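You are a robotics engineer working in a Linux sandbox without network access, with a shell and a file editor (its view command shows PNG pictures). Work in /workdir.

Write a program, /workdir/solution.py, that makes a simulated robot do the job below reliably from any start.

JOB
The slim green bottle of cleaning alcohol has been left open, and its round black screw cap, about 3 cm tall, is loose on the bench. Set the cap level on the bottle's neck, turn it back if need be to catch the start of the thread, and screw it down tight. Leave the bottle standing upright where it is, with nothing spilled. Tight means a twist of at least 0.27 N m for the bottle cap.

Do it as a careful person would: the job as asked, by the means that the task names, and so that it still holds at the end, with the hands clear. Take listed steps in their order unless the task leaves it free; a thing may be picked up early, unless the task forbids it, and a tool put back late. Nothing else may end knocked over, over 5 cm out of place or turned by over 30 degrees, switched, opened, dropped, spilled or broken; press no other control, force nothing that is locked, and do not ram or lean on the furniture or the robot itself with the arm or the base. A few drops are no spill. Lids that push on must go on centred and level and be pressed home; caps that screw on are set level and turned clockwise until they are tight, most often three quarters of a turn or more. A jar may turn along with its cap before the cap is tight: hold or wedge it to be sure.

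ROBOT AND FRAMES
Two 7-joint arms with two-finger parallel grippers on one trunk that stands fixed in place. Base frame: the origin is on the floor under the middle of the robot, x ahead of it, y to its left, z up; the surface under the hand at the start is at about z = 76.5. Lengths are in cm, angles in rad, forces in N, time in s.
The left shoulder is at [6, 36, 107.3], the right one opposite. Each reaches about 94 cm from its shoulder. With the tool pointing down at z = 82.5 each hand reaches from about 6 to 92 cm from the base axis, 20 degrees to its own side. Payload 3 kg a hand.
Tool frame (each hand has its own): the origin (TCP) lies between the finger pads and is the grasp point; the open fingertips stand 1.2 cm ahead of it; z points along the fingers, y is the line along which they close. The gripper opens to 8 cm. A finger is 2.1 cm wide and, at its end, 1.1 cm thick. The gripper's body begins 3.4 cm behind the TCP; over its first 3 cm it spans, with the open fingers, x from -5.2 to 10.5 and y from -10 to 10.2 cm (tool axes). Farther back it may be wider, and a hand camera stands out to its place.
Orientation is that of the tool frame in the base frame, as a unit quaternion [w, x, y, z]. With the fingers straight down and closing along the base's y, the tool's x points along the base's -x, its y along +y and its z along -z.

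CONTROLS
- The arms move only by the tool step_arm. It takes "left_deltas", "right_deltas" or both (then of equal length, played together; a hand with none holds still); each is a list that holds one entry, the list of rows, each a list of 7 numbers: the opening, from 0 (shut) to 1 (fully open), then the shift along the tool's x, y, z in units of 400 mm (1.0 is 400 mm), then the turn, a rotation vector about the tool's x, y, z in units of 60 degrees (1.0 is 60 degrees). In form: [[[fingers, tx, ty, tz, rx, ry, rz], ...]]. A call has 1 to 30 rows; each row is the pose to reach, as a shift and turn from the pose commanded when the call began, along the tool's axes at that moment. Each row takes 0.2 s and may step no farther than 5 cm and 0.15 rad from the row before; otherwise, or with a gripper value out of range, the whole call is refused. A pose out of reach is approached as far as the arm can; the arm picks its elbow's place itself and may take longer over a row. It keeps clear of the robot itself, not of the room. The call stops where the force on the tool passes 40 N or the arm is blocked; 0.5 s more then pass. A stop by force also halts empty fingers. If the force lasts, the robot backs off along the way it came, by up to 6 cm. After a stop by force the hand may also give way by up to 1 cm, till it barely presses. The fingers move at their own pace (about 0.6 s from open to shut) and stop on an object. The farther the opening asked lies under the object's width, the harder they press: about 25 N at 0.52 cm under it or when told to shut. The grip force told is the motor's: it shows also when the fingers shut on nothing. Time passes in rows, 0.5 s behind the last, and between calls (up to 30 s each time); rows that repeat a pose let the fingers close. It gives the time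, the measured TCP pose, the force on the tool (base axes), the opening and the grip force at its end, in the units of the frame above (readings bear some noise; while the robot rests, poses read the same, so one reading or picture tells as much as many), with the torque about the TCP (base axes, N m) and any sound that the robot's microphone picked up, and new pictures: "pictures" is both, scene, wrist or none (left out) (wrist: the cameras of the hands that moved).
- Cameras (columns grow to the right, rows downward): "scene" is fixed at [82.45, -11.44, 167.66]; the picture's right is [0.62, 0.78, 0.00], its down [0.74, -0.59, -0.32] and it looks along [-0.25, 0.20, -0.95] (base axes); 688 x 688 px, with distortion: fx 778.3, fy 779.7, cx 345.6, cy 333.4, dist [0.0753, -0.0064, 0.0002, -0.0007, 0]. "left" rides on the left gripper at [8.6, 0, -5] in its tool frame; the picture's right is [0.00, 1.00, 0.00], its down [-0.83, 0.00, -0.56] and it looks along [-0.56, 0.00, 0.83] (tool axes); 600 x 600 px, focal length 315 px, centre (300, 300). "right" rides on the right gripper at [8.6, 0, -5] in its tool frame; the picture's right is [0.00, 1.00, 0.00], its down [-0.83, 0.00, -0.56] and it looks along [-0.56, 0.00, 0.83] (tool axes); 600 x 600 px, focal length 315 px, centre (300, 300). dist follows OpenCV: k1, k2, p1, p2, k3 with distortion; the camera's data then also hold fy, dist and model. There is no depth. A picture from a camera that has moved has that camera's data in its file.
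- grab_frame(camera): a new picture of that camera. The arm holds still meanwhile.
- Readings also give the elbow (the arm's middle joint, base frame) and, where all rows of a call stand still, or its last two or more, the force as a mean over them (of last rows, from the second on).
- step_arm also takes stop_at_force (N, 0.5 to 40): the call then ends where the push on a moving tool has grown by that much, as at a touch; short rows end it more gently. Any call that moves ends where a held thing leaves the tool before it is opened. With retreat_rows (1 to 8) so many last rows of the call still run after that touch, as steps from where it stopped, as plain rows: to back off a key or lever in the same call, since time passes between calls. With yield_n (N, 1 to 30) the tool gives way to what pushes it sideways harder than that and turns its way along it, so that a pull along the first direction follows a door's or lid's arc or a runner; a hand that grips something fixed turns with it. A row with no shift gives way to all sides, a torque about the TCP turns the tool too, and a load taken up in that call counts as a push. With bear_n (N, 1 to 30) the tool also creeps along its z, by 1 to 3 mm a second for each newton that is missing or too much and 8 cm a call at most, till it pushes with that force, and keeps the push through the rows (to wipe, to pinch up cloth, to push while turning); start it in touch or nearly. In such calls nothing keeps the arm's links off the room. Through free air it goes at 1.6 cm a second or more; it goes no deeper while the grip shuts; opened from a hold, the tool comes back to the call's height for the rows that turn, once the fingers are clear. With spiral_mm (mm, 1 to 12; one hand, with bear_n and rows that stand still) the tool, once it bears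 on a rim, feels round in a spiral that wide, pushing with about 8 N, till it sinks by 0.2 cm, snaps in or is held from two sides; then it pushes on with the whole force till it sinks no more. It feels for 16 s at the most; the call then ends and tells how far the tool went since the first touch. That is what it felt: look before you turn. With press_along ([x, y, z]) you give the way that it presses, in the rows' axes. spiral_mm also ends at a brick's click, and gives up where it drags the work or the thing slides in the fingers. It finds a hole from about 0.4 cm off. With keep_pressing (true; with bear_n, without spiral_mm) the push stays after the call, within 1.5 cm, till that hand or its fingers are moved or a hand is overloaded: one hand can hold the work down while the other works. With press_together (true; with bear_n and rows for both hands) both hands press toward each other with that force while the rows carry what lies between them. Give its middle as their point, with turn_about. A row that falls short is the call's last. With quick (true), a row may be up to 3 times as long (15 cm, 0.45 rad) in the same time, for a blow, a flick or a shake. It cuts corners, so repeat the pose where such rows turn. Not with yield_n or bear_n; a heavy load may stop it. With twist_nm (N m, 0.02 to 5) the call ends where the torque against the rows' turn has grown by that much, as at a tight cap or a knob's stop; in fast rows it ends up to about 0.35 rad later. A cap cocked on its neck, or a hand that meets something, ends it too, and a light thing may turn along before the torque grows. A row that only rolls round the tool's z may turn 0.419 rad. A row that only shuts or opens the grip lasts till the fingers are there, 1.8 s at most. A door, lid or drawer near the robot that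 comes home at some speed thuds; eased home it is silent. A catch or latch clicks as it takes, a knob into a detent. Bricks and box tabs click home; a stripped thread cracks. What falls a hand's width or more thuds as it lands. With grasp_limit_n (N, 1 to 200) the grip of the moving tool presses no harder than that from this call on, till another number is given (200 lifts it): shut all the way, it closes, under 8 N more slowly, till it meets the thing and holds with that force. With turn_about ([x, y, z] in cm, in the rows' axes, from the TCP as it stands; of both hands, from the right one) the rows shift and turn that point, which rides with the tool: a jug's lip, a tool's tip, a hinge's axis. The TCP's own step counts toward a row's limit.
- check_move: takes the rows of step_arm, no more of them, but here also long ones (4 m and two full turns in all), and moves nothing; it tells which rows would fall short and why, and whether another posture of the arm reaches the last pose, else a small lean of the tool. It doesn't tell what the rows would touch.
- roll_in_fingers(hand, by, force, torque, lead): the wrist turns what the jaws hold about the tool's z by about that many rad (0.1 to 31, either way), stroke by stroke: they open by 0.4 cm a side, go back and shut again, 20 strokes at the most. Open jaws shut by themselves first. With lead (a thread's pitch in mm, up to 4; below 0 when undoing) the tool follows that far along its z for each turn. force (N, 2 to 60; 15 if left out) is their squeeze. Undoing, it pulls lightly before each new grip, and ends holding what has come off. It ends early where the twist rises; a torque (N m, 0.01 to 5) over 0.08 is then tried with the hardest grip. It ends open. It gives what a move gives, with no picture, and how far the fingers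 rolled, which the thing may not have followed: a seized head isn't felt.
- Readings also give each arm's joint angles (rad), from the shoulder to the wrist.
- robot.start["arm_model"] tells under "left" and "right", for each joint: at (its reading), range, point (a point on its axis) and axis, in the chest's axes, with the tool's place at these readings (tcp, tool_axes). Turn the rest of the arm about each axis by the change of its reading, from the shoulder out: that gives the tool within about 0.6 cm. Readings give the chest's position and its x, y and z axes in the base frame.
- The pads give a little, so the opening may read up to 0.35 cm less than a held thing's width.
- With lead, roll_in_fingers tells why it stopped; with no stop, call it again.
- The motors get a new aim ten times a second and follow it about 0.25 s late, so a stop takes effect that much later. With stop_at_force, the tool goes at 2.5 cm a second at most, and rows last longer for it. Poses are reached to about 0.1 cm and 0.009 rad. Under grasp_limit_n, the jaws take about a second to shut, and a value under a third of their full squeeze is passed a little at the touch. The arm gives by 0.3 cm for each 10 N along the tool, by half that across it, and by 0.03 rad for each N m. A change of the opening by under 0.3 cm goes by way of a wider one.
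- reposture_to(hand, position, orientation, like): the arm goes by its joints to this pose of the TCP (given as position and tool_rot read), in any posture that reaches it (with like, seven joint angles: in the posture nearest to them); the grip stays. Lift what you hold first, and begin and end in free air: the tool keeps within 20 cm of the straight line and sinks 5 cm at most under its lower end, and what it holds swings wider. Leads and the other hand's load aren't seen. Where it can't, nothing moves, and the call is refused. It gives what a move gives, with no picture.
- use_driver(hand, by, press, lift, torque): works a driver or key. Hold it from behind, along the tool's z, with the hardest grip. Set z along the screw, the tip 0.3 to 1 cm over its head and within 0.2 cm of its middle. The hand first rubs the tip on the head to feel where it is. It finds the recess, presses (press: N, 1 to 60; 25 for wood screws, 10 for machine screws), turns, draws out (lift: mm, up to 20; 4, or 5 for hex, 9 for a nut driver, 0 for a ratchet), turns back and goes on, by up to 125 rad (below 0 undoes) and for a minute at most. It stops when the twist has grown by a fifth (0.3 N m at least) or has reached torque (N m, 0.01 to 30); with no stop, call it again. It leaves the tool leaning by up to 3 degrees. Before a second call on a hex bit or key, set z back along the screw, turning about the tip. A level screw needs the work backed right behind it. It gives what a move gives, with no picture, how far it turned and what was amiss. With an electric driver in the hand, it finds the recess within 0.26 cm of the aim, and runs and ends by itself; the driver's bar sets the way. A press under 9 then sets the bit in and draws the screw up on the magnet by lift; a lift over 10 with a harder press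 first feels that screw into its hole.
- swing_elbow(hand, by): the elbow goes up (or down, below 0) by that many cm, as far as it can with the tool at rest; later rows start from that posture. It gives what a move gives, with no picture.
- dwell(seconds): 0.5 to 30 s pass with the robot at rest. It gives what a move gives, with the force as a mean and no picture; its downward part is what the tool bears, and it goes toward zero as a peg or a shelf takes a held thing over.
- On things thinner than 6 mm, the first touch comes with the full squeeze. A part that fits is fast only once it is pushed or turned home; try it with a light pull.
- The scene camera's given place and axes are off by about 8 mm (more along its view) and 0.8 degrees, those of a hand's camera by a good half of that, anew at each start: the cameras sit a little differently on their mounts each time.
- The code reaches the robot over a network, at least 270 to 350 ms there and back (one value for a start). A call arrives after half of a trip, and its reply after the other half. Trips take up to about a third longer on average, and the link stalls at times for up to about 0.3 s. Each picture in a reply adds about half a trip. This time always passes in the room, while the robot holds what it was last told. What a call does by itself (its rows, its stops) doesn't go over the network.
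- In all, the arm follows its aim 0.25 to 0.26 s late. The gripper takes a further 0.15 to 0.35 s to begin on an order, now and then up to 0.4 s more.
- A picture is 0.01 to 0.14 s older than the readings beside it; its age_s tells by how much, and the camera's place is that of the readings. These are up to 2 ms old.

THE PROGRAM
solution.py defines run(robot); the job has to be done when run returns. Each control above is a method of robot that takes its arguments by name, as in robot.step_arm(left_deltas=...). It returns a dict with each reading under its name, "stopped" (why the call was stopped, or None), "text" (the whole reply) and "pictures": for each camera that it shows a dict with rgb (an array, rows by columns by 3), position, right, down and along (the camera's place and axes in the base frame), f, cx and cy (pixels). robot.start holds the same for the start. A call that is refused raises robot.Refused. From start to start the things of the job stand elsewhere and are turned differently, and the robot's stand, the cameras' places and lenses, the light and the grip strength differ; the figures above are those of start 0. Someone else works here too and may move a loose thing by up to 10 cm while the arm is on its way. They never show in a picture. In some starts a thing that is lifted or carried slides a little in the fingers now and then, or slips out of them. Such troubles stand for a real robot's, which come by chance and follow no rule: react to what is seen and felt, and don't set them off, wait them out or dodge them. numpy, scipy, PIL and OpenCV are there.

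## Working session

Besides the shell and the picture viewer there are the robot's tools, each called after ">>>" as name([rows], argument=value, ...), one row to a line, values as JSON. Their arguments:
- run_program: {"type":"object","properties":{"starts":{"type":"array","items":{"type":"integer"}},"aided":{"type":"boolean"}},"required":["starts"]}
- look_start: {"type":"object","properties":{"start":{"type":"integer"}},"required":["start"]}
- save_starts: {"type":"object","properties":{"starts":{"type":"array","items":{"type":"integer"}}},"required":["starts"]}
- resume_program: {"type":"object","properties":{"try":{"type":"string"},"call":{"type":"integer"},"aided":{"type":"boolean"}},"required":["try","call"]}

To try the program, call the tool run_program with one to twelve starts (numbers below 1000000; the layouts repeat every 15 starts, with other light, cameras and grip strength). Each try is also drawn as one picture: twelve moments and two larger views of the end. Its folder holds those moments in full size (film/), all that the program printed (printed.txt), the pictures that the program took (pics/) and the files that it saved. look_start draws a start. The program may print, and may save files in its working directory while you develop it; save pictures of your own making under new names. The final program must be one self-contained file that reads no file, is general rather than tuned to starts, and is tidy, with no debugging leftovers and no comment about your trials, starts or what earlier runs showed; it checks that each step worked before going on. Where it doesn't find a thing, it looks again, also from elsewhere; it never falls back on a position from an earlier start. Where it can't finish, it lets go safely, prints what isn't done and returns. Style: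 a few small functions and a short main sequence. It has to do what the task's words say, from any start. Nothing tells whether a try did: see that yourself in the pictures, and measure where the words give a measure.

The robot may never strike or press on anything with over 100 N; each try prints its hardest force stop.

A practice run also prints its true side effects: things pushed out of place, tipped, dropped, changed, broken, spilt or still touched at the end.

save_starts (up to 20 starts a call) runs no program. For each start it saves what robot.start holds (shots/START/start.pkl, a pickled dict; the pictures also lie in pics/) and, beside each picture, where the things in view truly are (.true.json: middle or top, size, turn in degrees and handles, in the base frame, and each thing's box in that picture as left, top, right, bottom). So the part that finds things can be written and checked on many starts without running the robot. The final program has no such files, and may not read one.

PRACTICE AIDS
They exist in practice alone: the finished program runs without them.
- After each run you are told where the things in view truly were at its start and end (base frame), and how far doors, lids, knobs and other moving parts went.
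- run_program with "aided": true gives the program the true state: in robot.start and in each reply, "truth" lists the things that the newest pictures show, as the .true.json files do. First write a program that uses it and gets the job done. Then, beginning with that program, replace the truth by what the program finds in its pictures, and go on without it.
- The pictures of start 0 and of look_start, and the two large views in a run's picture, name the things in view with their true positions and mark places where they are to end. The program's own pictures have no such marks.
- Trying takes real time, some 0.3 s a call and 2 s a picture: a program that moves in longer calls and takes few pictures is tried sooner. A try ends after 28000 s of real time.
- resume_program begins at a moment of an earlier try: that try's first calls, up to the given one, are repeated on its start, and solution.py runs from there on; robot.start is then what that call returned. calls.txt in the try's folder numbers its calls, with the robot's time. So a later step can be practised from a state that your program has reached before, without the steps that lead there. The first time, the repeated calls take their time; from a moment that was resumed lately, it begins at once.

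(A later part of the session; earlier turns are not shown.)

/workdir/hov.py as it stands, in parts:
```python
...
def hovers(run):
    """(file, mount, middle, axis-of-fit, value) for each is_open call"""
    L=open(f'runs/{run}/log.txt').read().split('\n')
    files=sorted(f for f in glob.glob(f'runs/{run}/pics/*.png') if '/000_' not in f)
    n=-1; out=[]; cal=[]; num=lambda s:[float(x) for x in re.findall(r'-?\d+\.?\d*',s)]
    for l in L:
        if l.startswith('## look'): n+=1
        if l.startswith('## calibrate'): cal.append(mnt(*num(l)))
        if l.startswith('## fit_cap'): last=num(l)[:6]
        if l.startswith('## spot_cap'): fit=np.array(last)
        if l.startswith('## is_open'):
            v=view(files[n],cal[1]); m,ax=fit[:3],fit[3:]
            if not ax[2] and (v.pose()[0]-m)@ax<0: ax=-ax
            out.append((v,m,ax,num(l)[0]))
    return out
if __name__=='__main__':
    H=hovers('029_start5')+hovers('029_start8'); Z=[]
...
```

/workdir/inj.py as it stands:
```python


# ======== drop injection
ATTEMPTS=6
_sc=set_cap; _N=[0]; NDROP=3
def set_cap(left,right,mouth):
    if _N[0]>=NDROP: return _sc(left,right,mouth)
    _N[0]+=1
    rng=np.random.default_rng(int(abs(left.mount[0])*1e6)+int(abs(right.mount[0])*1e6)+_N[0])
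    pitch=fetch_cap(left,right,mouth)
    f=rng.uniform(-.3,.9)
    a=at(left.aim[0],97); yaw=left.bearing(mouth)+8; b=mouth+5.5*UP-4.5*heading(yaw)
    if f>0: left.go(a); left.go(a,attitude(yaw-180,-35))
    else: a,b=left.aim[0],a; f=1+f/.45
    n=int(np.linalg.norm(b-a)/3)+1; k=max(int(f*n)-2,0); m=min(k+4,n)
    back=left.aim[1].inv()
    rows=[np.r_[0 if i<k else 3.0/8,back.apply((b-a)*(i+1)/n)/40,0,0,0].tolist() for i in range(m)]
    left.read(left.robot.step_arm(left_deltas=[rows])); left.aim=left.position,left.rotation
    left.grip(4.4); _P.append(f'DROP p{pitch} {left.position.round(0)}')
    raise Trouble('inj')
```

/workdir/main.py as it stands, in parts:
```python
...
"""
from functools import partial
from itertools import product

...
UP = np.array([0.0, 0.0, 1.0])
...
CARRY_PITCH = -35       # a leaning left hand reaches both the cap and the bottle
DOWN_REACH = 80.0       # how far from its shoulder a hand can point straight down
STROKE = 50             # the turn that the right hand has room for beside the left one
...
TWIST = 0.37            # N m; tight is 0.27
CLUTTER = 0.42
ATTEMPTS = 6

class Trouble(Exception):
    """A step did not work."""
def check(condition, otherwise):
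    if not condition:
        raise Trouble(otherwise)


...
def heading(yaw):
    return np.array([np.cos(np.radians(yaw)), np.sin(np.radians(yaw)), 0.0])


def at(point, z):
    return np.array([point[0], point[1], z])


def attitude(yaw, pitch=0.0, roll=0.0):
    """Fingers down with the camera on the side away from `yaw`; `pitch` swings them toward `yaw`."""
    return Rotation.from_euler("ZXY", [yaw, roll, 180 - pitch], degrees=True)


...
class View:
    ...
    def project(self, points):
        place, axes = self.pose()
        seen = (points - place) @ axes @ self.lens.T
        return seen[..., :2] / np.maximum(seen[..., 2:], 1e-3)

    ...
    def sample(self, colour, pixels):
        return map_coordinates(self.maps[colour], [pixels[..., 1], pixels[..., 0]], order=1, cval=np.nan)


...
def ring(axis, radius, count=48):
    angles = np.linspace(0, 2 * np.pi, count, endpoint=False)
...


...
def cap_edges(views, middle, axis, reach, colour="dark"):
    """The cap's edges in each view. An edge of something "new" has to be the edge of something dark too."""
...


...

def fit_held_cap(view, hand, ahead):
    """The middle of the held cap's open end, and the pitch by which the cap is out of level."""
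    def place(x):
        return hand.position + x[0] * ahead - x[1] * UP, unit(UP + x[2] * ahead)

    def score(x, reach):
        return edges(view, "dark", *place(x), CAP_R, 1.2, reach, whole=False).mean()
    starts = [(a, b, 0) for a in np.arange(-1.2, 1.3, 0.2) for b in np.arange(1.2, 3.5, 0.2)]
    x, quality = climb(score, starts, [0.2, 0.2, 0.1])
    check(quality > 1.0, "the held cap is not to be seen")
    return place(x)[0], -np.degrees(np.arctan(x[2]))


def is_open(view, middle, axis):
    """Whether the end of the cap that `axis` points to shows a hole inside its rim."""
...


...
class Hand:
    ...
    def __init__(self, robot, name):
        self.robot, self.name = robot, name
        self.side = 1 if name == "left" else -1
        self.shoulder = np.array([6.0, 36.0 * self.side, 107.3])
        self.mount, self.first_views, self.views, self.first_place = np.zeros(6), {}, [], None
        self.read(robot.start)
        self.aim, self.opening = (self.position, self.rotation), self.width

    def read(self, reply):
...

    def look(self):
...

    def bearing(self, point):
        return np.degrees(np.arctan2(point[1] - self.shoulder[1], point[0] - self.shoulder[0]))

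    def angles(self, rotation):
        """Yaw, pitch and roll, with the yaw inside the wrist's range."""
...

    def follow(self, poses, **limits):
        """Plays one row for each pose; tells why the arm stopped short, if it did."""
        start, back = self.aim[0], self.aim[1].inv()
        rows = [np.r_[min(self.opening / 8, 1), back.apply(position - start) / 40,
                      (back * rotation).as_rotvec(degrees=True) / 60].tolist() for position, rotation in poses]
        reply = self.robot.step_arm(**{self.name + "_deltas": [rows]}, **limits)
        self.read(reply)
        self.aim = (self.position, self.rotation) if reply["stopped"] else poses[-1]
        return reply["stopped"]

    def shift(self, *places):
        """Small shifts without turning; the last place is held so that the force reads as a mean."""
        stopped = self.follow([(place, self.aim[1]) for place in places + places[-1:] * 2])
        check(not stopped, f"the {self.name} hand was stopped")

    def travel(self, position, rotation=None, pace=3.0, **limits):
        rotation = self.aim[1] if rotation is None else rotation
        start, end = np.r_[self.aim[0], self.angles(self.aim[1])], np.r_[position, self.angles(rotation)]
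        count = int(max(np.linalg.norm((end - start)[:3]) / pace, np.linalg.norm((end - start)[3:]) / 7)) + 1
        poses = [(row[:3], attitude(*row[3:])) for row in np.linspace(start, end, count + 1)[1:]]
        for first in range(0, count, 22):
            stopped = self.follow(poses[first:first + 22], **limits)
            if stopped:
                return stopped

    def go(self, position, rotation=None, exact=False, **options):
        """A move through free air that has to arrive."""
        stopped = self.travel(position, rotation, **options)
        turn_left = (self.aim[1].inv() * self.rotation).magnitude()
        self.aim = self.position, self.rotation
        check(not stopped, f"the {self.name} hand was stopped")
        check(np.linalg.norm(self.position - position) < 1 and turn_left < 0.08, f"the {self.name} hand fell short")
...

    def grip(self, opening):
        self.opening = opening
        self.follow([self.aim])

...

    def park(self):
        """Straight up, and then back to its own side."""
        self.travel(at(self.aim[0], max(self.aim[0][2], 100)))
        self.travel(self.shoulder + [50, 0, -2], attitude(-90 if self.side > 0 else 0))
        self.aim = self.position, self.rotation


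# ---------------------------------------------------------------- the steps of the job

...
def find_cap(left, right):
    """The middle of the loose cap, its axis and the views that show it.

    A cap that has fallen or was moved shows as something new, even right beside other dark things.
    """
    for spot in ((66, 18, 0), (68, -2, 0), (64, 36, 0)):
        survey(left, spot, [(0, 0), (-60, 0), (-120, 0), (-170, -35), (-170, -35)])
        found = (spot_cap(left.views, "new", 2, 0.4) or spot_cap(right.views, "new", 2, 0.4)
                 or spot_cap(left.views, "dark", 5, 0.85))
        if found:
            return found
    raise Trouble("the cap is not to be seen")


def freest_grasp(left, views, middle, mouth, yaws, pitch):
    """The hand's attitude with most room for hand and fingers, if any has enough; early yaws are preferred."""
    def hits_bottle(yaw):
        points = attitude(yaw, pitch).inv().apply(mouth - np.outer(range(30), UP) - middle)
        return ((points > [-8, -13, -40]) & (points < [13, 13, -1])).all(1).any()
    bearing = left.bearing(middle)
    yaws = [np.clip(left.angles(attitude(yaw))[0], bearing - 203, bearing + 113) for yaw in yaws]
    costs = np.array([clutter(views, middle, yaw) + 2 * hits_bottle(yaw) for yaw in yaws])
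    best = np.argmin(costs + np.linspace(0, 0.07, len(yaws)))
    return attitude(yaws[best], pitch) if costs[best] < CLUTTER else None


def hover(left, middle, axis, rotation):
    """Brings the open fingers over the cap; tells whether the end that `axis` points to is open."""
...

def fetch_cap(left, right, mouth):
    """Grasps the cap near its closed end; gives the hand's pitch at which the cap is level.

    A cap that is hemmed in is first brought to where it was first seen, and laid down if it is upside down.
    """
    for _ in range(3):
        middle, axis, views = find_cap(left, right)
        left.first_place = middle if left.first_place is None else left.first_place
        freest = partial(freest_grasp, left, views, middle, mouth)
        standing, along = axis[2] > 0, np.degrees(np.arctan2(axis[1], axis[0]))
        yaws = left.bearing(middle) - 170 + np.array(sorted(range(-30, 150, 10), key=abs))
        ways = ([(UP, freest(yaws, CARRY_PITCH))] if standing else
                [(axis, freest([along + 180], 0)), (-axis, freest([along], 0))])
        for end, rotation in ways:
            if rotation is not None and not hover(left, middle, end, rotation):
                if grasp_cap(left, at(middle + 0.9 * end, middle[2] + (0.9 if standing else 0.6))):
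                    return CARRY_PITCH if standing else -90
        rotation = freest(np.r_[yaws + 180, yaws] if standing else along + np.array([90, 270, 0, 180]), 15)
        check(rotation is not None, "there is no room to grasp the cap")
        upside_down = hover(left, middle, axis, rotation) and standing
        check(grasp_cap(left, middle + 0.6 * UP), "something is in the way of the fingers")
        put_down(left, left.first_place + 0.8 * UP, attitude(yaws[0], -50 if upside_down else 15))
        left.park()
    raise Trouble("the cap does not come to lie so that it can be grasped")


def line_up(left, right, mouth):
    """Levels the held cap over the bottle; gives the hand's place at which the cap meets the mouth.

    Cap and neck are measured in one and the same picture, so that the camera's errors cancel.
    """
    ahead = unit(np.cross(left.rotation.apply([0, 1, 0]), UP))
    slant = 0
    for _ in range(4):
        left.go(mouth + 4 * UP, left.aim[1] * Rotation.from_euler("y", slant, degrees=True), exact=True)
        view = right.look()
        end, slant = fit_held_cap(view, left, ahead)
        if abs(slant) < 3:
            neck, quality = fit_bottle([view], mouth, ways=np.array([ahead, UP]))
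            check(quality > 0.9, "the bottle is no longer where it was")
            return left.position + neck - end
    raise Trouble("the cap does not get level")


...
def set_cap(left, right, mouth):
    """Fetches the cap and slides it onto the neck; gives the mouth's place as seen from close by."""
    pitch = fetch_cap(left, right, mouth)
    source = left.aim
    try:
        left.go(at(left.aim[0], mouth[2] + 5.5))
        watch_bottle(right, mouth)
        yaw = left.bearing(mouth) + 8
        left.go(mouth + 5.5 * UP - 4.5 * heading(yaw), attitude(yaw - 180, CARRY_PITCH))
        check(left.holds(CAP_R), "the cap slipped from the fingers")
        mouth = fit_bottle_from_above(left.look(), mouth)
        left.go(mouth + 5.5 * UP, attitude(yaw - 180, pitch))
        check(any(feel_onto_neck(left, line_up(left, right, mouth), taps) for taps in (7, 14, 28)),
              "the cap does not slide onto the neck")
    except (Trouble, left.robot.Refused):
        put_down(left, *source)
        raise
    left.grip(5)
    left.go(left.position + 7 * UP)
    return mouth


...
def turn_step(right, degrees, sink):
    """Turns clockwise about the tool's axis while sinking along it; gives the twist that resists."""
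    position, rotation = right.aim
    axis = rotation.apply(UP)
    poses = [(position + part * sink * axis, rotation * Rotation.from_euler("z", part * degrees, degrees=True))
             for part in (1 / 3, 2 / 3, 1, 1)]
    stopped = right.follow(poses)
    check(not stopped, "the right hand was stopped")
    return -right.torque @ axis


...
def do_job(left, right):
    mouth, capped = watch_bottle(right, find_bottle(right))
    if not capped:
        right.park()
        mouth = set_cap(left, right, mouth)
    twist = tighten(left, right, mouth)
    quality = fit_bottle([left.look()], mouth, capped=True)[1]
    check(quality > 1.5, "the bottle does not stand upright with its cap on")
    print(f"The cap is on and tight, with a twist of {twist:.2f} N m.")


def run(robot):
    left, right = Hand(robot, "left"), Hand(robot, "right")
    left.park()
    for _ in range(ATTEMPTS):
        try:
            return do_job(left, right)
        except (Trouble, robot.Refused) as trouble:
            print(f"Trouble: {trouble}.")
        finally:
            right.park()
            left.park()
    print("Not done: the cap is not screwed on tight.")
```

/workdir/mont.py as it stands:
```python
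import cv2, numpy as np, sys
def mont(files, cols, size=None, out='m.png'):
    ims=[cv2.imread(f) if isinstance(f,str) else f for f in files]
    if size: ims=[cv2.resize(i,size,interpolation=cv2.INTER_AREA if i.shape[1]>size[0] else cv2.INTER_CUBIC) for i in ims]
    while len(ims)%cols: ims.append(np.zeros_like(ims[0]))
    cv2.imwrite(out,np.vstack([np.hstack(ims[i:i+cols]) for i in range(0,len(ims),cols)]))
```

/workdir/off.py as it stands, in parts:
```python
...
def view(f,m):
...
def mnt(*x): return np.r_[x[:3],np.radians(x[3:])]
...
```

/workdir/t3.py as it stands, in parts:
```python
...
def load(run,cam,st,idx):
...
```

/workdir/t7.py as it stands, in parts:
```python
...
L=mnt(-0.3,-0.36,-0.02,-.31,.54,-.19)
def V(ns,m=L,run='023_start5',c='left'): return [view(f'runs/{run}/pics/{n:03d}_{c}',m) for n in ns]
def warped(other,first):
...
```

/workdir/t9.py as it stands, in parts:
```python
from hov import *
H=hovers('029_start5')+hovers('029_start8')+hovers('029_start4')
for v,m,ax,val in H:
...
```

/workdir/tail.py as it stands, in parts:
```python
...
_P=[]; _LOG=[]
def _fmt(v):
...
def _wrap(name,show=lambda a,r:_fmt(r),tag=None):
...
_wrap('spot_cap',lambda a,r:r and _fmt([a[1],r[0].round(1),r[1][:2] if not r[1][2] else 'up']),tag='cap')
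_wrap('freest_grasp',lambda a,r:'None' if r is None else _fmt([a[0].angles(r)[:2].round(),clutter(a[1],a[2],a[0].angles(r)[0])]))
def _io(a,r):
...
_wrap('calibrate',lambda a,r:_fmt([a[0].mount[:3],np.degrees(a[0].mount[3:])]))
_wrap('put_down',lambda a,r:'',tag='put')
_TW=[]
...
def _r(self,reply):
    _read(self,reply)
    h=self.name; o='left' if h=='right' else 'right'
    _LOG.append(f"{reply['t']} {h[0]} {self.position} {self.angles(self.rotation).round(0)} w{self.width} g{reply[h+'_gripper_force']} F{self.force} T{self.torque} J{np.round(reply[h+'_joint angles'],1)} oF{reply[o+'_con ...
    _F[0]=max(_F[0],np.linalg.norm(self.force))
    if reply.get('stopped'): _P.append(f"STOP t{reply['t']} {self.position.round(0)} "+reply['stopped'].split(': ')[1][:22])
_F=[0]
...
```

View /workdir/v/a.png

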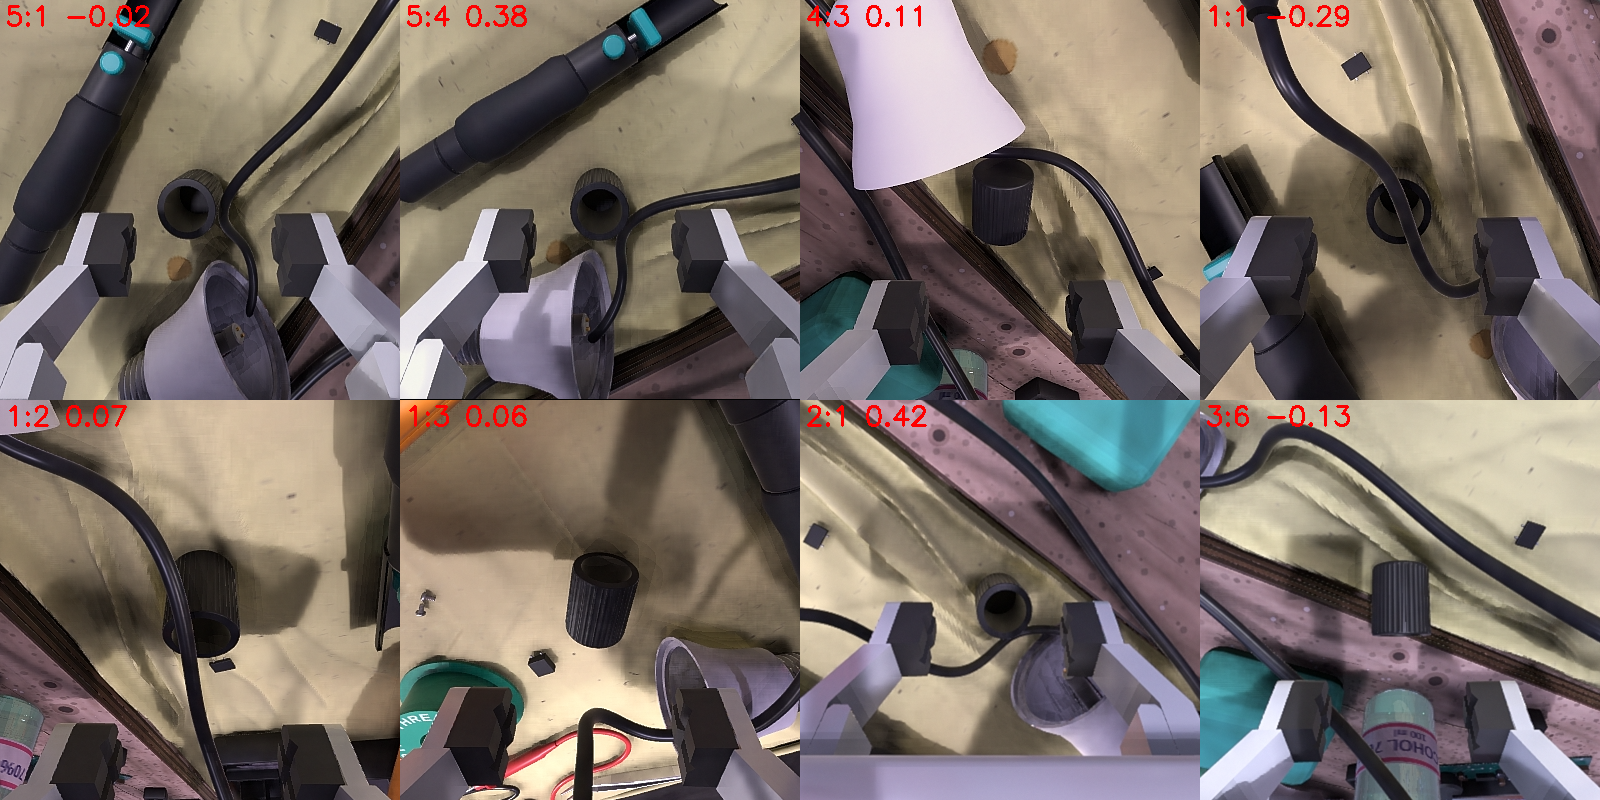

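```bash
cd /workdir; grep -E " l .*(-90\.|-89\.|-91\.) +-?[01]\.\] w2\.[34]" runs/029_start8/log.txt | cut -c1-140 | head -3; echo nominal; for r in 023_start0 023_start1 022_start4; do echo $r; grep " l " runs/$r/log.txt | sed -E 's/ g[0-9.]+ F.*J\[/ J[/; s/ oF.*//' | awk 'NR==2||NR==10||NR==15||NR==16||NR==17||NR==18'; grep " l " runs/$r/log.txt | grep -E "\-(50|49|51|90|89)\. +-?[01]\.\] w5" | sed -E 's/ g[0-9.]+ F.*J\[/ J[/; s/ oF.*//' | head -3; grep " r " runs/$r/log.txt | grep -E "\[ *5[56]\.[0-9]+ +-3[56]" | sed -E 's/ g[0-9.]+ F.*J\[/ J[/; s/ oF.*//'; done; python - <<'E'
import pickle
s=pickle.load(open('/workdir/shots/0/start.pkl','rb'))
for j in s['arm_model']['left']['joints']: print(j['range'],end=' ')
E
```

```text
408.2 l [81.74 -2.73 97.01] [-199.  -90.   -0.] w2.39 g24.5 F[-0.3  0.1  0.1] T[-0.02 -0.01 -0.02] J[ 0.6  0.8 -0.2  1.4 -2.9  0.6 -0.1] oF[
409.2 l [81.79 -2.71 95.52] [-199.  -90.   -0.] w2.39 g25.2 F[-0.7  0.4 -0.4] T[ 0.02  0.03 -0.04] J[ 0.6  0.9 -0.2  1.4 -2.9  0.7 -0.1] oF[
410.7 l [81.79 -2.71 95.5 ] [-199.  -90.   -0.] w2.39 g25.0 F[-0.07  0.23 -0.27] T[-0.04  0.02 -0.01] J[ 0.6  0.9 -0.2  1.4 -2.9  0.7 -0.1] 
nominal
023_start0
0.9 l [ 60.6   31.8  108.04] [0. 0. 0.] w8.01 J[ 0.1 -0.   0.   2.1  0.   1.1  0.1]
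55.7 l [67.03 20.03 99.06] [-185.  -35.   -0.] w4.81 J[ 0.   0.2  0.2  2.2 -0.8  0.1 -2.3]
67.2 l [66.98 20.11 96.76] [-185.  -35.   -0.] w2.43 J[ 0.1  0.3  0.1  2.2 -0.9  0.1 -2.2]
80.8 l [77.19 -6.71 97.18] [-202.  -35.    0.] w2.43 J[ 0.2  0.8  0.4  1.4 -0.7  0.5 -2.5]
82.6 l [81.51 -8.25 97.03] [-202.  -35.    0.] w2.43 J[ 0.3  1.   0.4  1.  -0.7  0.6 -2.7]
83.6 l [81.43 -8.32 95.57] [-202.  -35.    0.] w2.43 J[ 0.3  1.   0.4  1.1 -0.7  0.6 -2.6]
111.0 l [ 70.39  -8.54 100.09] [-177.  -50.    0.] w5.83 J[ 0.7  0.6 -0.1  1.6 -1.2  0.5 -1.5]
113.1 l [70.45 -8.92 95.61] [-177.  -90.   -0.] w5.83 J[ 1.   0.8 -0.4  1.6 -2.   0.9 -0.5]
114.7 l [74.24 -8.73 86.55] [-177.  -90.   -0.] w5.83 J[ 1.   1.  -0.3  1.4 -2.   0.9 -0.5]
34.6 r [ 55.95 -36.   105.49] [-0.  0. -0.] w7.99 J[-0.4 -0.1  0.4  2.3  0.1  1.  -0. ]
109.0 r [ 56.03 -35.83 105.3 ] [ 0.  0. -0.] w7.99 J[-0.7 -0.2  0.7  2.3  0.1  1.  -0.1]
222.4 r [ 55.92 -36.08 105.48] [ 0.  0. -0.] w4.39 J[-0.5 -0.1  0.4  2.3  0.1  1.  -0.1]
234.9 r [ 55.89 -36.02 105.47] [ 0.  0. -0.] w4.39 J[-0.5 -0.1  0.4  2.3  0.1  1.  -0.1]
235.9 r [ 56.06 -35.93 105.2 ] [-0. -0.  0.] w4.39 J[-0.5 -0.1  0.4  2.3  0.1  1.  -0.1]
268.6 r [ 56.06 -36.17 105.28] [0. 0. 0.] w4.39 J[-1.3 -0.4  1.2  2.2  0.4  1.1 -0.3]
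503.1 r [ 56.04 -35.91 105.29] [-0.  0. -0.] w4.43 J[-1.4 -0.6  1.3  2.2  0.6  1.1 -0.4]
023_start1
1.0 l [ 52.24  32.94 106.09] [0. 0. 0.] w7.98 J[-0.  -0.2  0.1  2.4  0.   1.   0.1]
58.2 l [57.09 25.09 99.05] [-182.  -35.    0.] w4.76 J[ 0.  -0.1  0.1  2.6 -0.9  0.  -2.2]
69.7 l [57.12 25.16 96.88] [-182.  -35.    0.] w2.43 J[ 0.   0.   0.   2.5 -1.2  0.  -1.9]
84.5 l [67.5 -0.2 96.9] [-202.  -35.   -0.] w2.43 J[ 0.2  0.5  0.3  1.9 -0.9  0.2 -2.3]
86.5 l [71.56 -1.75 97.14] [-202.  -35.   -0.] w2.43 J[ 0.1  0.6  0.4  1.7 -0.8  0.3 -2.4]
87.6 l [71.53 -1.85 95.53] [-202.  -35.   -0.] w2.43 J[ 0.2  0.6  0.4  1.7 -0.8  0.3 -2.4]
114.2 l [60.8  -2.95 99.88] [-173.  -50.    0.] w5.8 J[ 0.6  0.3  0.1  2.  -1.4  0.6 -1.2]
116.3 l [60.69 -3.14 95.68] [-174.  -90.    0.] w5.8 J[ 0.8  0.5  0.   2.1 -2.1  1.2 -0.5]
118.0 l [64.84 -2.51 86.46] [-173.  -90.   -0.] w5.8 J[ 0.8  0.8 -0.   1.9 -2.2  1.2 -0.4]
35.9 r [ 55.95 -36.09 105.29] [-0. -0. -0.] w7.97 J[-0.4 -0.1  0.4  2.3  0.1  1.  -0. ]
112.3 r [ 55.85 -35.82 105.22] [ 0.  0. -0.] w7.97 J[-1.2 -0.3  1.1  2.3  0.3  1.  -0.2]
226.5 r [ 56.04 -35.91 105.35] [0. 0. 0.] w4.38 J[-2.   0.3  2.   2.3 -0.3  1.   0.2]
022_start4
0.9 l [ 55.49  18.88 106.5 ] [0. 0. 0.] w8.0 J[ 0.2 -0.1  0.1  2.2  0.   1.   0.3]
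56.3 l [57.12 14.9  99.08] [-192.  -35.    0.] w4.78 J[ 0.1  0.   0.1  2.5 -0.9  0.  -2.2]
67.4 l [57.09 15.07 96.86] [-192.  -35.    0.] w2.41 J[ 0.2  0.1  0.   2.4 -1.1  0.  -2. ]
80.4 l [ 67.21 -10.58  97.23] [-209.  -35.   -0.] w2.41 J[ 0.3  0.6  0.3  1.7 -0.7  0.3 -2.4]
82.3 l [ 71.38 -12.81  96.91] [-209.  -35.   -0.] w2.41 J[ 0.4  0.8  0.4  1.5 -0.7  0.4 -2.5]
83.3 l [ 71.3  -12.73  95.52] [-209.  -35.   -0.] w2.41 J[ 0.4  0.8  0.3  1.5 -0.7  0.4 -2.5]
136.1 l [ 60.22 -12.83  99.94] [-181.  -50.    0.] w5.81 J[ 0.8  0.5 -0.1  1.8 -1.2  0.6 -1.4]
138.3 l [ 60.43 -12.52  95.45] [-181.  -90.   -0.] w5.81 J[ 1.1  0.6 -0.3  1.8 -2.   1.1 -0.5]
139.9 l [ 64.24 -12.69  86.77] [-181.  -90.   -0.] w5.81 J[ 1.1  0.9 -0.2  1.6 -2.1  1.1 -0.4]
34.1 r [ 55.98 -36.05 105.44] [-0.  0. -0.] w8.01 J[-0.5 -0.1  0.5  2.3  0.1  1.  -0.1]
134.1 r [ 55.96 -36.12 105.4 ] [ 0. -0. -0.] w8.01 J[-1.  -0.2  1.   2.3  0.2  1.  -0.2]
246.7 r [ 55.85 -35.95 105.41] [-0. -0.  0.] w4.42 J[-1.1 -0.2  1.   2.3  0.2  1.  -0.2]Traceback (most recent call last):
  File "<stdin>", line 3, in <module>
KeyError: 'joints'
```

```bash
cd /workdir; cat > t10.py <<'E'
from off import *
import re,time
def surveys(run):
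    L=open(f'runs/{run}/log.txt').read().split('\n')
    files=sorted(f for f in glob.glob(f'runs/{run}/pics/*.png') if '/000_' not in f)
    n=-1; out=[]; cal=[]; num=lambda s:[float(x) for x in re.findall(r'-?\d+\.?\d*',s)]; first=None
    for l in L:
        if l.startswith('## look'): n+=1
        if l.startswith('## calibrate'): cal.append(mnt(*num(l)))
        if l.startswith('## fit_cap'): last=num(l)[:6]
        if l.startswith('## spot_cap'):
            V=[view(f,cal[1]) for f in files[n-4:n+1]]
            if first is None: first=V
            out.append((first+V,np.array(last[:3]),np.array(last[3:])))
    return out
def occupied(views, middle, points):
    def colours(points):
        return np.array([[view.sample(name, view.project(points)) * weight for view in views] for name, weight in (("dark", 1), ("green", 3))])
    bench = np.nanmedian(colours(middle + ring(UP, 3)), (1, 2), keepdims=True)
    return np.nan_to_num(np.abs(colours(points) - bench).sum(0), nan=9).min(0)
def clutter(views,middle,place,rotation):
    box=np.stack(np.meshgrid(np.arange(-1.2,1.3,.3),np.arange(-3.3,3.4,.3),np.arange(-3,1.3,.35)),-1).reshape(-1,3)
    return int((occupied(views,middle,place+rotation.apply(box))>0.4).sum())
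if __name__=='__main__':
  Z=[]
  for r,k in (('030_start5',1),('030_start5',3),('030_start4',3),('030_start1',1),('030_start2',1),('030_start3',1),('030_start3',4),('029_start5',3),('029_start4',1),('029_start5',1)):
    V,m,ax=surveys(r)[k]; t=time.time()
    g=np.stack(np.meshgrid(np.arange(-6,6,.1),-np.arange(-6,6,.1),np.arange(0,4,.25)),-1)
    o=occupied(V,m,m+g.reshape(-1,3)).reshape(g.shape[:3])
    h=((o>0.4)*(g[...,2]+1)).max(2)
    im=cv2.resize(cv2.applyColorMap((h*50).astype(np.uint8),cv2.COLORMAP_TURBO),(300,300),interpolation=0); cv2.circle(im,(150,150),31,(255,255,255),1); cv2.putText(im,f'{r[2]}{r[-1]}:{k}',(5,20),0,.7,(255,255,255),2)
    P=V[8].project(m+g[:,:,4]).astype(np.float32); ph=cv2.resize(cv2.remap(V[8].bgr,P[...,0],P[...,1],2),(300,300))
    Z+= [ph,im]
    yaws=range(0,180,15) if ax[2] else np.degrees(np.arctan2(ax[1],ax[0]))+np.array([0,90,180,270])
    print(r,k,m,[clutter(V,m,m+(1.5 if ax[2] else .7)*UP,attitude(y,-10)) for y in yaws])
  mont(Z,4,(300,300),'v/a.png')
E
python t10.py
```

```text
030_start5 1 [66.46  6.24 76.37] [31, 35, 47, 53, 70, 82, 95, 81, 55, 39, 31, 32]
030_start5 3 [65.91  6.78 76.24] [10, 8, 10, 13, 9, 17, 34, 27, 32, 15, 4, 11]
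030_start4 3 [62.32 -3.32 76.05] [1010, 913, 963, 953]
030_start1 1 [65.74 10.76 76.25] [69, 74, 86, 95, 116, 147, 148, 119, 102, 71, 64, 64]
030_start2 1 [62.3   1.61 76.36] [897, 953, 917, 810, 653, 484, 383, 408, 461, 573, 652, 738]
030_start3 1 [62.35 33.36 76.22] [174, 11, 4, 36, 155, 321, 488, 611, 652, 566, 405, 229]
030_start3 4 [73.08  5.51 76.55] [1134, 1121, 921, 1194]
029_start5 3 [57.02 32.21 76.13] [109, 11, 110, 2]
029_start4 1 [65.19 -3.74 76.78] [518, 616, 497, 667]
029_start5 1 [76.24 31.77 76.05] [0, 0, 0, 0]
```

View /workdir/v/a.png

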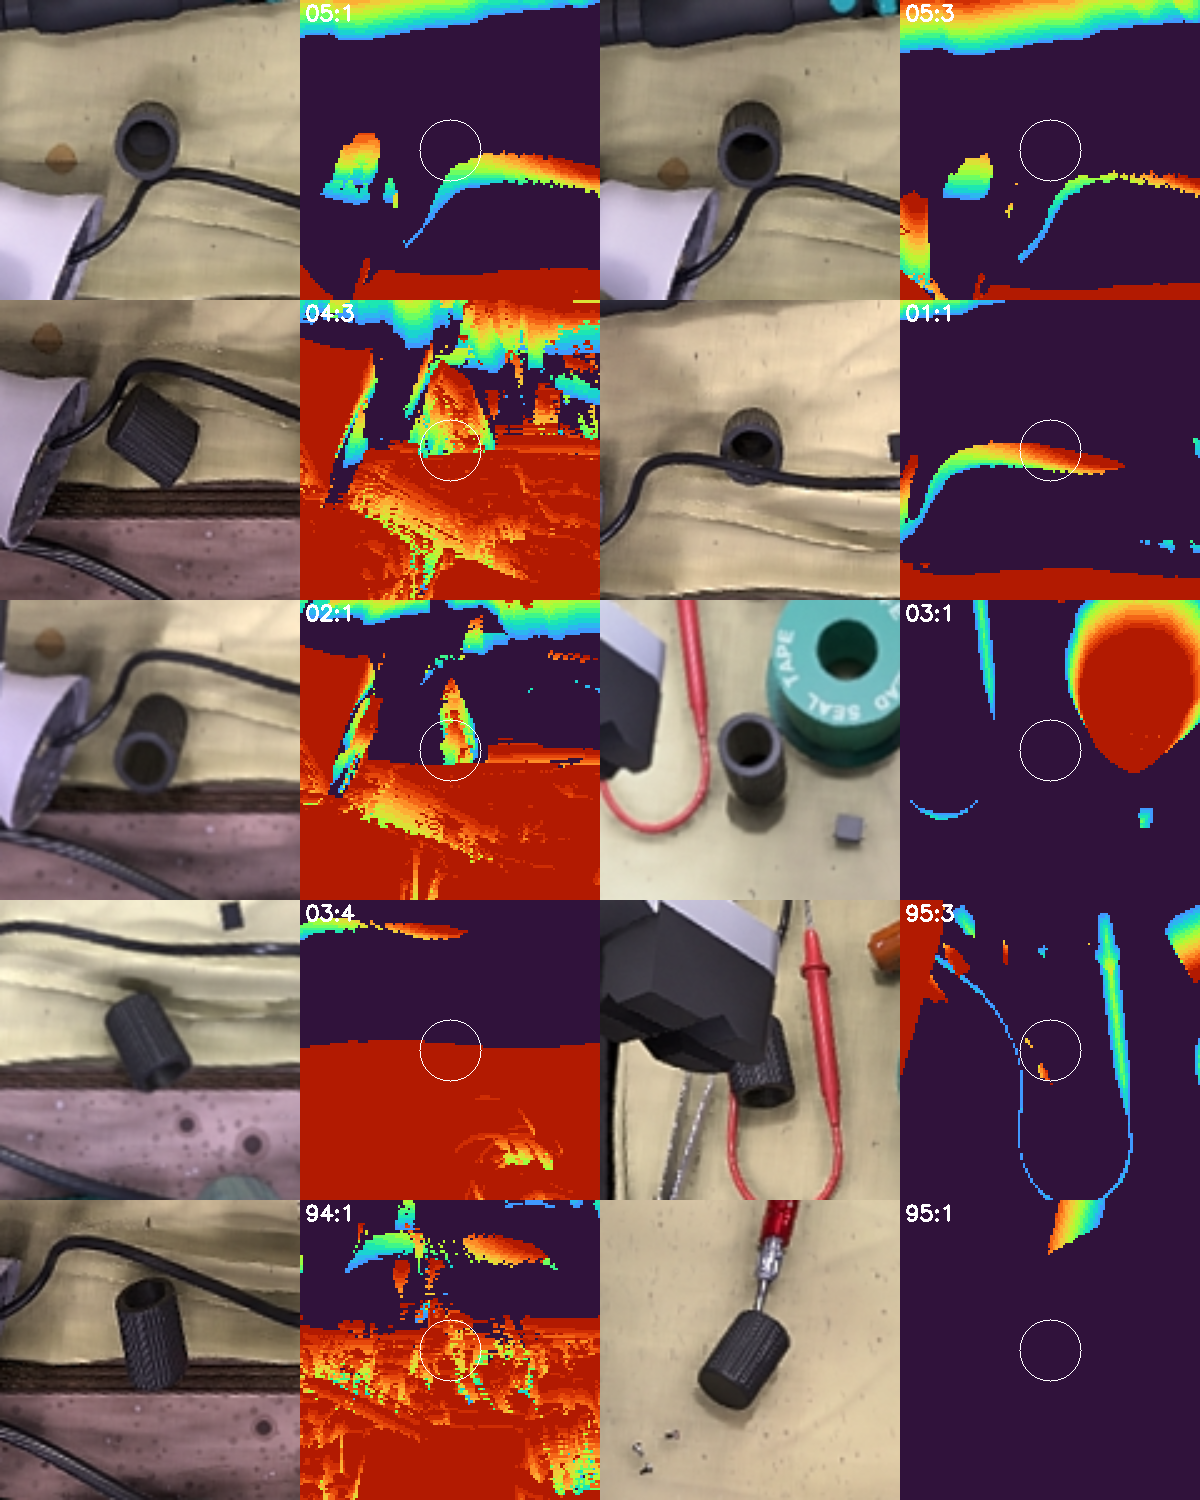

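```bash
cd /workdir; cat > t11.py <<'E'
from t10 import *
import t10
def occ(views,middle,points):
    dark=lambda views,p: np.array([v.sample('dark',v.project(p)) for v in views])
    cap=np.nanmedian(dark(views[5:],middle[None]))
    return np.nanmin(dark(views,points),0)-cap+0.4+0.4
def clutter(views,middle,place,rotation):
    box=np.stack(np.meshgrid(np.arange(-1.2,1.3,.3),np.arange(-3.3,3.4,.3),np.arange(-3,1.3,.35)),-1).reshape(-1,3)
    return int((occ(views,middle,place+rotation.apply(box))>0.4).sum())
Z=[]
S=[(r,k,*surveys(r)[k]) for r,k in (('030_start5',1),('030_start5',3),('030_start4',3),('030_start1',1),('030_start2',1),('030_start3',1),('030_start3',4),('029_start5',3),('029_start4',1))]
import t7
S.append(('023_start5',0,t7.V([25,27,30,32,35,84,86,88,91,93]),np.array([69.38,15.26,76.25]),UP))
for r,k,V,m,ax in S:
    g=np.stack(np.meshgrid(np.arange(-6,6,.1),-np.arange(-6,6,.1),np.arange(0,4,.25)),-1)
    o=occ(V,m,m+g.reshape(-1,3)).reshape(g.shape[:3])
    h=((o>0.4)*(g[...,2]+1)).max(2)
    im=cv2.resize(cv2.applyColorMap((h*50).astype(np.uint8),cv2.COLORMAP_TURBO),(240,240),interpolation=0); cv2.circle(im,(120,120),25,(255,255,255),1); cv2.putText(im,f'{r[2]}{r[-1]}:{k}',(5,20),0,.7,(255,255,255),2)
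    Z+= [im]
    yaws=range(0,180,15) if ax[2] else np.degrees(np.arctan2(ax[1],ax[0]))+np.array([0,90,180,270])
    print(r,k,m,[clutter(V,m,m+(1.5 if ax[2] else .7)*UP,attitude(y,-10)) for y in yaws])
mont(Z,5,(240,240),'v/a.png')
E
python t11.py 2>&1 | grep -v -i warn
```

```text
030_start5 1 [66.46  6.24 76.37] [9, 12, 12, 16, 16, 15, 16, 13, 10, 10, 8, 8]
030_start5 3 [65.91  6.78 76.24] [0, 0, 0, 0, 0, 0, 0, 0, 0, 0, 0, 0]
030_start4 3 [62.32 -3.32 76.05] [138, 120, 156, 120]
030_start1 1 [65.74 10.76 76.25] [0, 0, 0, 0, 0, 0, 0, 0, 0, 0, 0, 0]
030_start2 1 [62.3   1.61 76.36] [144, 119, 96, 88, 68, 78, 81, 113, 133, 127, 111, 137]
030_start3 1 [62.35 33.36 76.22] [0, 0, 0, 0, 0, 0, 0, 0, 0, 0, 0, 0]
030_start3 4 [73.08  5.51 76.55] [215, 161, 215, 162]
029_start5 3 [57.02 32.21 76.13] [25, 0, 26, 0]
029_start4 1 [65.19 -3.74 76.78] [106, 167, 125, 170]
023_start5 0 [69.38 15.26 76.25] [307, 276, 274, 347, 361, 302, 301, 339, 428, 516, 459, 394]
```

View /workdir/v/a.png

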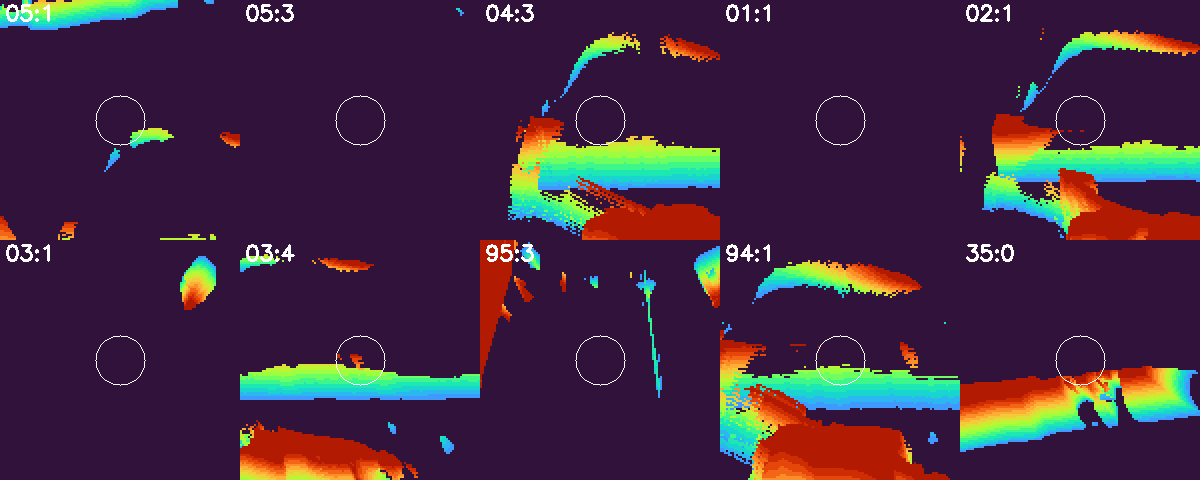

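```bash
cd /workdir; cp main.py main_v3.py; python - <<'E'
s=open('main.py').read()
def rep(a,b,n=1):
    global s
    assert s.count(a)==n,(a,s.count(a)); s=s.replace(a,b)
def cut(a,b,new):
    global s
    i=s.index(a); j=s.index(b,i); s=s[:i]+new+s[j:]
rep("from functools import partial\n","from contextlib import suppress\nfrom functools import partial\n")
rep("CLUTTER = 0.42\n","")
rep("DOWN_REACH =","GRASP_YAW = -150        # counted from the arm's direction; keeps the leaning wrist bent\nSAFE_Z = 99.0           # hands travel and turn at this height\nDOWN_REACH =")
rep('''def at(point, z):''','''def yaw_of(vector):
    return np.degrees(np.arctan2(vector[1], vector[0]))


def at(point, z):''')
cut('def clutter','def fit_held_cap','''def clutter(views, place, rotation):
    """How many spots are not free where the open fingers would be; a spot is free if any view looks through it."""
    def colours(spots):
        return np.array([[view.sample(name, view.project(spots)) for view in views] for name in ("dark", "green")])
    fingers = np.array(list(product(np.arange(-1.2, 1.3, 0.3), np.arange(1.7, 3.4, 0.3), np.arange(-2, 1.3, 0.4))))
    bench = np.nanmedian(colours(place + ring(UP, 3.5)), (1, 2), keepdims=True)
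    unlike = np.abs(colours(place + rotation.apply(np.r_[fingers, fingers * [1, -1, 1]])) - bench)
    return int((~(unlike[0] + 3 * unlike[1] < 0.4)).all(0).sum())


''')
rep("self.mount, self.first_views, self.views, self.first_place = np.zeros(6), {}, [], None",
    "self.mount, self.first_views, self.views, self.cap_home = np.zeros(6), {}, [], None")
rep("        return np.degrees(np.arctan2(point[1] - self.shoulder[1], point[0] - self.shoulder[0]))\n","        return yaw_of(point - self.shoulder)\n")
cut('    def follow','    def shift','''    def follow(self, poses, **limits):
        """Plays one row for each pose; tells whether the hand got to the last one."""
        start, back = self.aim[0], self.aim[1].inv()
        rows = [np.r_[min(self.opening / 8, 1), back.apply(position - start) / 40,
                      (back * rotation).as_rotvec(degrees=True) / 60].tolist() for position, rotation in poses]
        reply = self.robot.step_arm(**{self.name + "_deltas": [rows]}, **limits)
        self.read(reply)
        arrived = not reply["stopped"] and self.is_at(*poses[-1])
        self.aim = poses[-1] if arrived else (self.position, self.rotation)
        return arrived

    def is_at(self, position, rotation, tolerance=1.0):
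        return np.linalg.norm(self.position - position) < tolerance and (self.rotation.inv() * rotation).magnitude() < 0.08

''')
cut('    def shift','    def grip','''    def shift(self, *places):
        """Small shifts without turning; the last place is held so that the force reads as a mean."""
        arrived = self.follow([(place, self.aim[1]) for place in places + places[-1:] * 2])
        check(arrived, f"the {self.name} hand was stopped")

    def travel(self, position, rotation=None, pace=3.0, **limits):
        """A straight move at `pace` cm a row; tells whether it arrived."""
        rotation = self.aim[1] if rotation is None else rotation
        start, end = np.r_[self.aim[0], self.angles(self.aim[1])], np.r_[position, self.angles(rotation)]
        count = int(max(np.linalg.norm((end - start)[:3]) / pace, np.linalg.norm((end - start)[3:]) / 7)) + 1
        poses = [(row[:3], attitude(*row[3:])) for row in np.linspace(start, end, count + 1)[1:]]
        return all(self.follow(poses[first:first + 22], **limits) for first in range(0, count, 22))

    def go(self, position, rotation=None, exact=False, **options):
        """A move through free air that has to arrive."""
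        check(self.travel(position, rotation, **options), f"the {self.name} hand was stopped")
        self.aim = self.position, self.rotation
        if exact:
            self.shift(position)

''')
cut('    def park','# ---------------------------------------------------------------- the steps','''    def rise(self, **limits):
        return self.travel(at(self.aim[0], max(self.aim[0][2], SAFE_Z)), **limits)

    def park(self, unwind=False):
        """Straight up and back to its own side; `unwind` also restores the posture that the arm began in."""
        position, rotation = self.shoulder + [50, 0, -2], attitude(-90 if self.side > 0 else 0)
        self.rise()
        parked = self.travel(position, rotation)
        if (unwind and parked) or (not parked and self.travel(at(self.position, 115))):
            with suppress(self.robot.Refused):
                self.read(self.robot.reposture_to(hand=self.name, position=position.tolist(),
                                                  orientation=np.roll(rotation.as_quat(), 1).tolist(),
                                                  like=self.robot.start[self.name + "_joint angles"]))
        self.aim = self.position, self.rotation


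''')
rep("(-170, -35), (-170, -35)])","(GRASP_YAW, -35), (GRASP_YAW, -35)])")
cut('def freest_grasp','def line_up','''def hover(left, place, rotation):
    """Brings the open fingers over the place."""
    left.opening = 4.4
    if not left.is_at(place, rotation, tolerance=8):
        left.rise()
        left.go(at(place, SAFE_Z), rotation)
    left.go(place + 5 * UP, rotation)


def closed_end(left, middle, axis):
    """Looks at one end of the cap from close by; gives the direction of the closed end."""
    if axis[2]:
        hover(left, middle + UP, attitude(left.bearing(middle) + GRASP_YAW, CARRY_PITCH))
    else:
        axis = axis * np.copysign(1, axis @ heading(left.bearing(middle) + 120))
        hover(left, middle + UP, attitude(yaw_of(-axis)))
    view = left.look()
    check(np.median(cap_edges([view], middle, axis, 5)) > 0.7, "the cap is no longer where it was")
    return -axis if is_open(view, middle, axis) else axis


def grasp_cap(left, views, mouth, place, yaws, pitches):
    """Tries the attitudes that are within reach and clear of the bottle, those with most room first."""
    def possible(rotation):
        bottle = rotation.inv().apply(mouth - np.outer(range(30), UP) - place)
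        wrist = place - 25 * rotation.apply(UP) - left.shoulder
        return np.hypot(*wrist[:2]) < DOWN_REACH - 2 and not (np.abs(bottle - [2.5, 0, -20]) < [10.5, 13, 19]).all(1).any()
    bearing = left.bearing(place)
    yaws = np.clip([left.angles(attitude(yaw))[0] for yaw in yaws], bearing - 200, bearing + 110)
    rotations = [attitude(yaw, pitch) for pitch in pitches for yaw in yaws]
    for rotation in sorted(filter(possible, rotations), key=lambda r: clutter(views, place, r) // 15)[:8]:
        hover(left, place, rotation)
        left.travel(place, pace=1, stop_at_force=2)
        if left.position[2] < place[2] + 0.45:
            left.aim = left.position, left.rotation
            left.shift(at(place, left.position[2]))
            left.grip(0)
            return check(left.width > 2, "the fingers missed the cap")
    raise Trouble("there is no room to grasp the cap")


def put_down(left, pitch):
    """Sets the cap, if it is still held, where it was first seen. A cap that is caught is let go at once."""
    rotation = attitude(left.bearing(left.cap_home) + GRASP_YAW, pitch)
    if left.width > 1 and left.rise(stop_at_force=2) and left.travel(at(left.cap_home, SAFE_Z), rotation):
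        left.travel(left.cap_home + 4 * UP)
        left.travel(left.cap_home, stop_at_force=2)
    left.grip(4.4)
    left.park(unwind=True)


def fetch_cap(left, right, mouth):
    """Grasps the standing cap near its closed end.

    A cap that has strayed is first carried back, and one that does not stand is tipped over until it does.
    """
    for _ in range(5):
        middle, axis, views = find_cap(left, right)
        left.cap_home = middle if left.cap_home is None else left.cap_home
        grasp = partial(grasp_cap, left, views, mouth)
        around = left.bearing(middle) + GRASP_YAW + np.array([0, 30, -30, 60, 90, 120])
        if np.linalg.norm(middle - left.cap_home) > 3:
            yaws = np.r_[around, around + 180] if axis[2] else yaw_of(axis) + np.array([0, 180, 90, 270])
            grasp(middle + (1.7 if axis[2] else 0.7) * UP, yaws, [-5, -25])
            put_down(left, left.angles(left.rotation)[1])
            continue
        axis = closed_end(left, middle, axis)
        if axis[2] > 0:
            return grasp(middle + 0.9 * UP, around, [CARRY_PITCH])
        grasp(at(middle + 0.5 * axis, middle[2] + 0.7), around if axis[2] else [yaw_of(-axis)], [15])
        put_down(left, -52)
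    raise Trouble("the cap does not come to stand")


''')
rep('''    pitch = fetch_cap(left, right, mouth)
    source = left.aim
''','''    fetch_cap(left, right, mouth)
''')
rep("        left.go(mouth + 5.5 * UP, attitude(yaw - 180, pitch))\n","        left.go(mouth + 5.5 * UP)\n")
rep("put_down(left, *source)","put_down(left, CARRY_PITCH)")
rep('''    stopped = right.follow(poses)
    check(not stopped, "the right hand was stopped")
''','''    check(right.follow(poses), "the right hand was stopped")
''')
cut('    left.park()\n    for _ in range(ATTEMPTS)','    print("Not done','''    left.park()
    for _ in range(ATTEMPTS):
        try:
            return do_job(left, right)
        except (Trouble, robot.Refused) as trouble:
            print(f"Trouble: {trouble}.")
            right.park(unwind=True)
            left.park(unwind=True)
''')
rep("    check(quality > 1.5, \"the bottle does not stand","    left.park()\n    check(quality > 1.5, \"the bottle does not stand")
open('main.py','w').write(s)
t=open('tail.py').read()
i=t.index("_wrap('freest_grasp'"); j=t.index('\n',i); t=t[:i]+"_wrap('grasp_cap',lambda a,r:_fmt(a[0].angles(a[0].rotation)[:2].round()),tag='G')"+t[j:]
t=t.replace("""_P.append(f"STOP t{reply['t']} {self.position.round(0)} "+reply['stopped'].split(': ')[1][:22])""","""_P.append(f"STOP z{self.position[2]:.1f}" if 'the force on' in reply['stopped'] else f"STOP t{reply['t']} {self.position.round(0)} "+reply['stopped'].split(': ')[-1][:22])
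    if 'out of reach' in reply.get('text',''): _P.append(f"REACH t{reply['t']}")""")
t=t.replace("_wrap('put_down',lambda a,r:'',tag='put')","_wrap('put_down',lambda a,r:'%d'%a[1],tag='put')")
open('tail.py','w').write(t)
open('inj.py','w').write('''

# ======== drop injection
ATTEMPTS=4
_sc=set_cap; _N=[0]; NDROP=2
def set_cap(left,right,mouth):
    if _N[0]>=NDROP: return _sc(left,right,mouth)
    _N[0]+=1
    rng=np.random.default_rng(int(abs(left.mount[0])*1e6)+int(abs(right.mount[0])*1e6)+_N[0])
    fetch_cap(left,right,mouth)
    f=rng.uniform(-.3,.6 if _N[0]==1 else 1)
    a=at(left.aim[0],97); yaw=left.bearing(mouth)+8; b=mouth+5.5*UP-4.5*heading(yaw)
    if f>0: left.go(a)
    else: a,b=left.aim[0],a; f=1+f/.45
    n=int(np.linalg.norm(b-a)/3)+1; k=max(int(f*n)-2,0); m=min(k+4,n)
    back=left.aim[1].inv()
    rows=[np.r_[0 if i<k else 3.0/8,back.apply((b-a)*(i+1)/n)/40,0,0,0].tolist() for i in range(m)]
    left.read(left.robot.step_arm(left_deltas=[rows])); left.aim=left.position,left.rotation
    left.grip(4.4); _P.append(f'DROP {left.position.round(0)}')
    raise Trouble('inj')
''')
E
grep -n "stopped" main.py; cat main.py tail.py inj.py > solution.py; python -c "import solution"; python -m pyflakes main.py 2>&1 | head -5
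```

```text
305:        arrived = not reply["stopped"] and self.is_at(*poses[-1])
315:        check(arrived, f"the {self.name} hand was stopped")
327:        check(self.travel(position, rotation, **options), f"the {self.name} hand was stopped")
572:    check(right.follow(poses), "the right hand was stopped")
python3.13: No module named pyflakes
```

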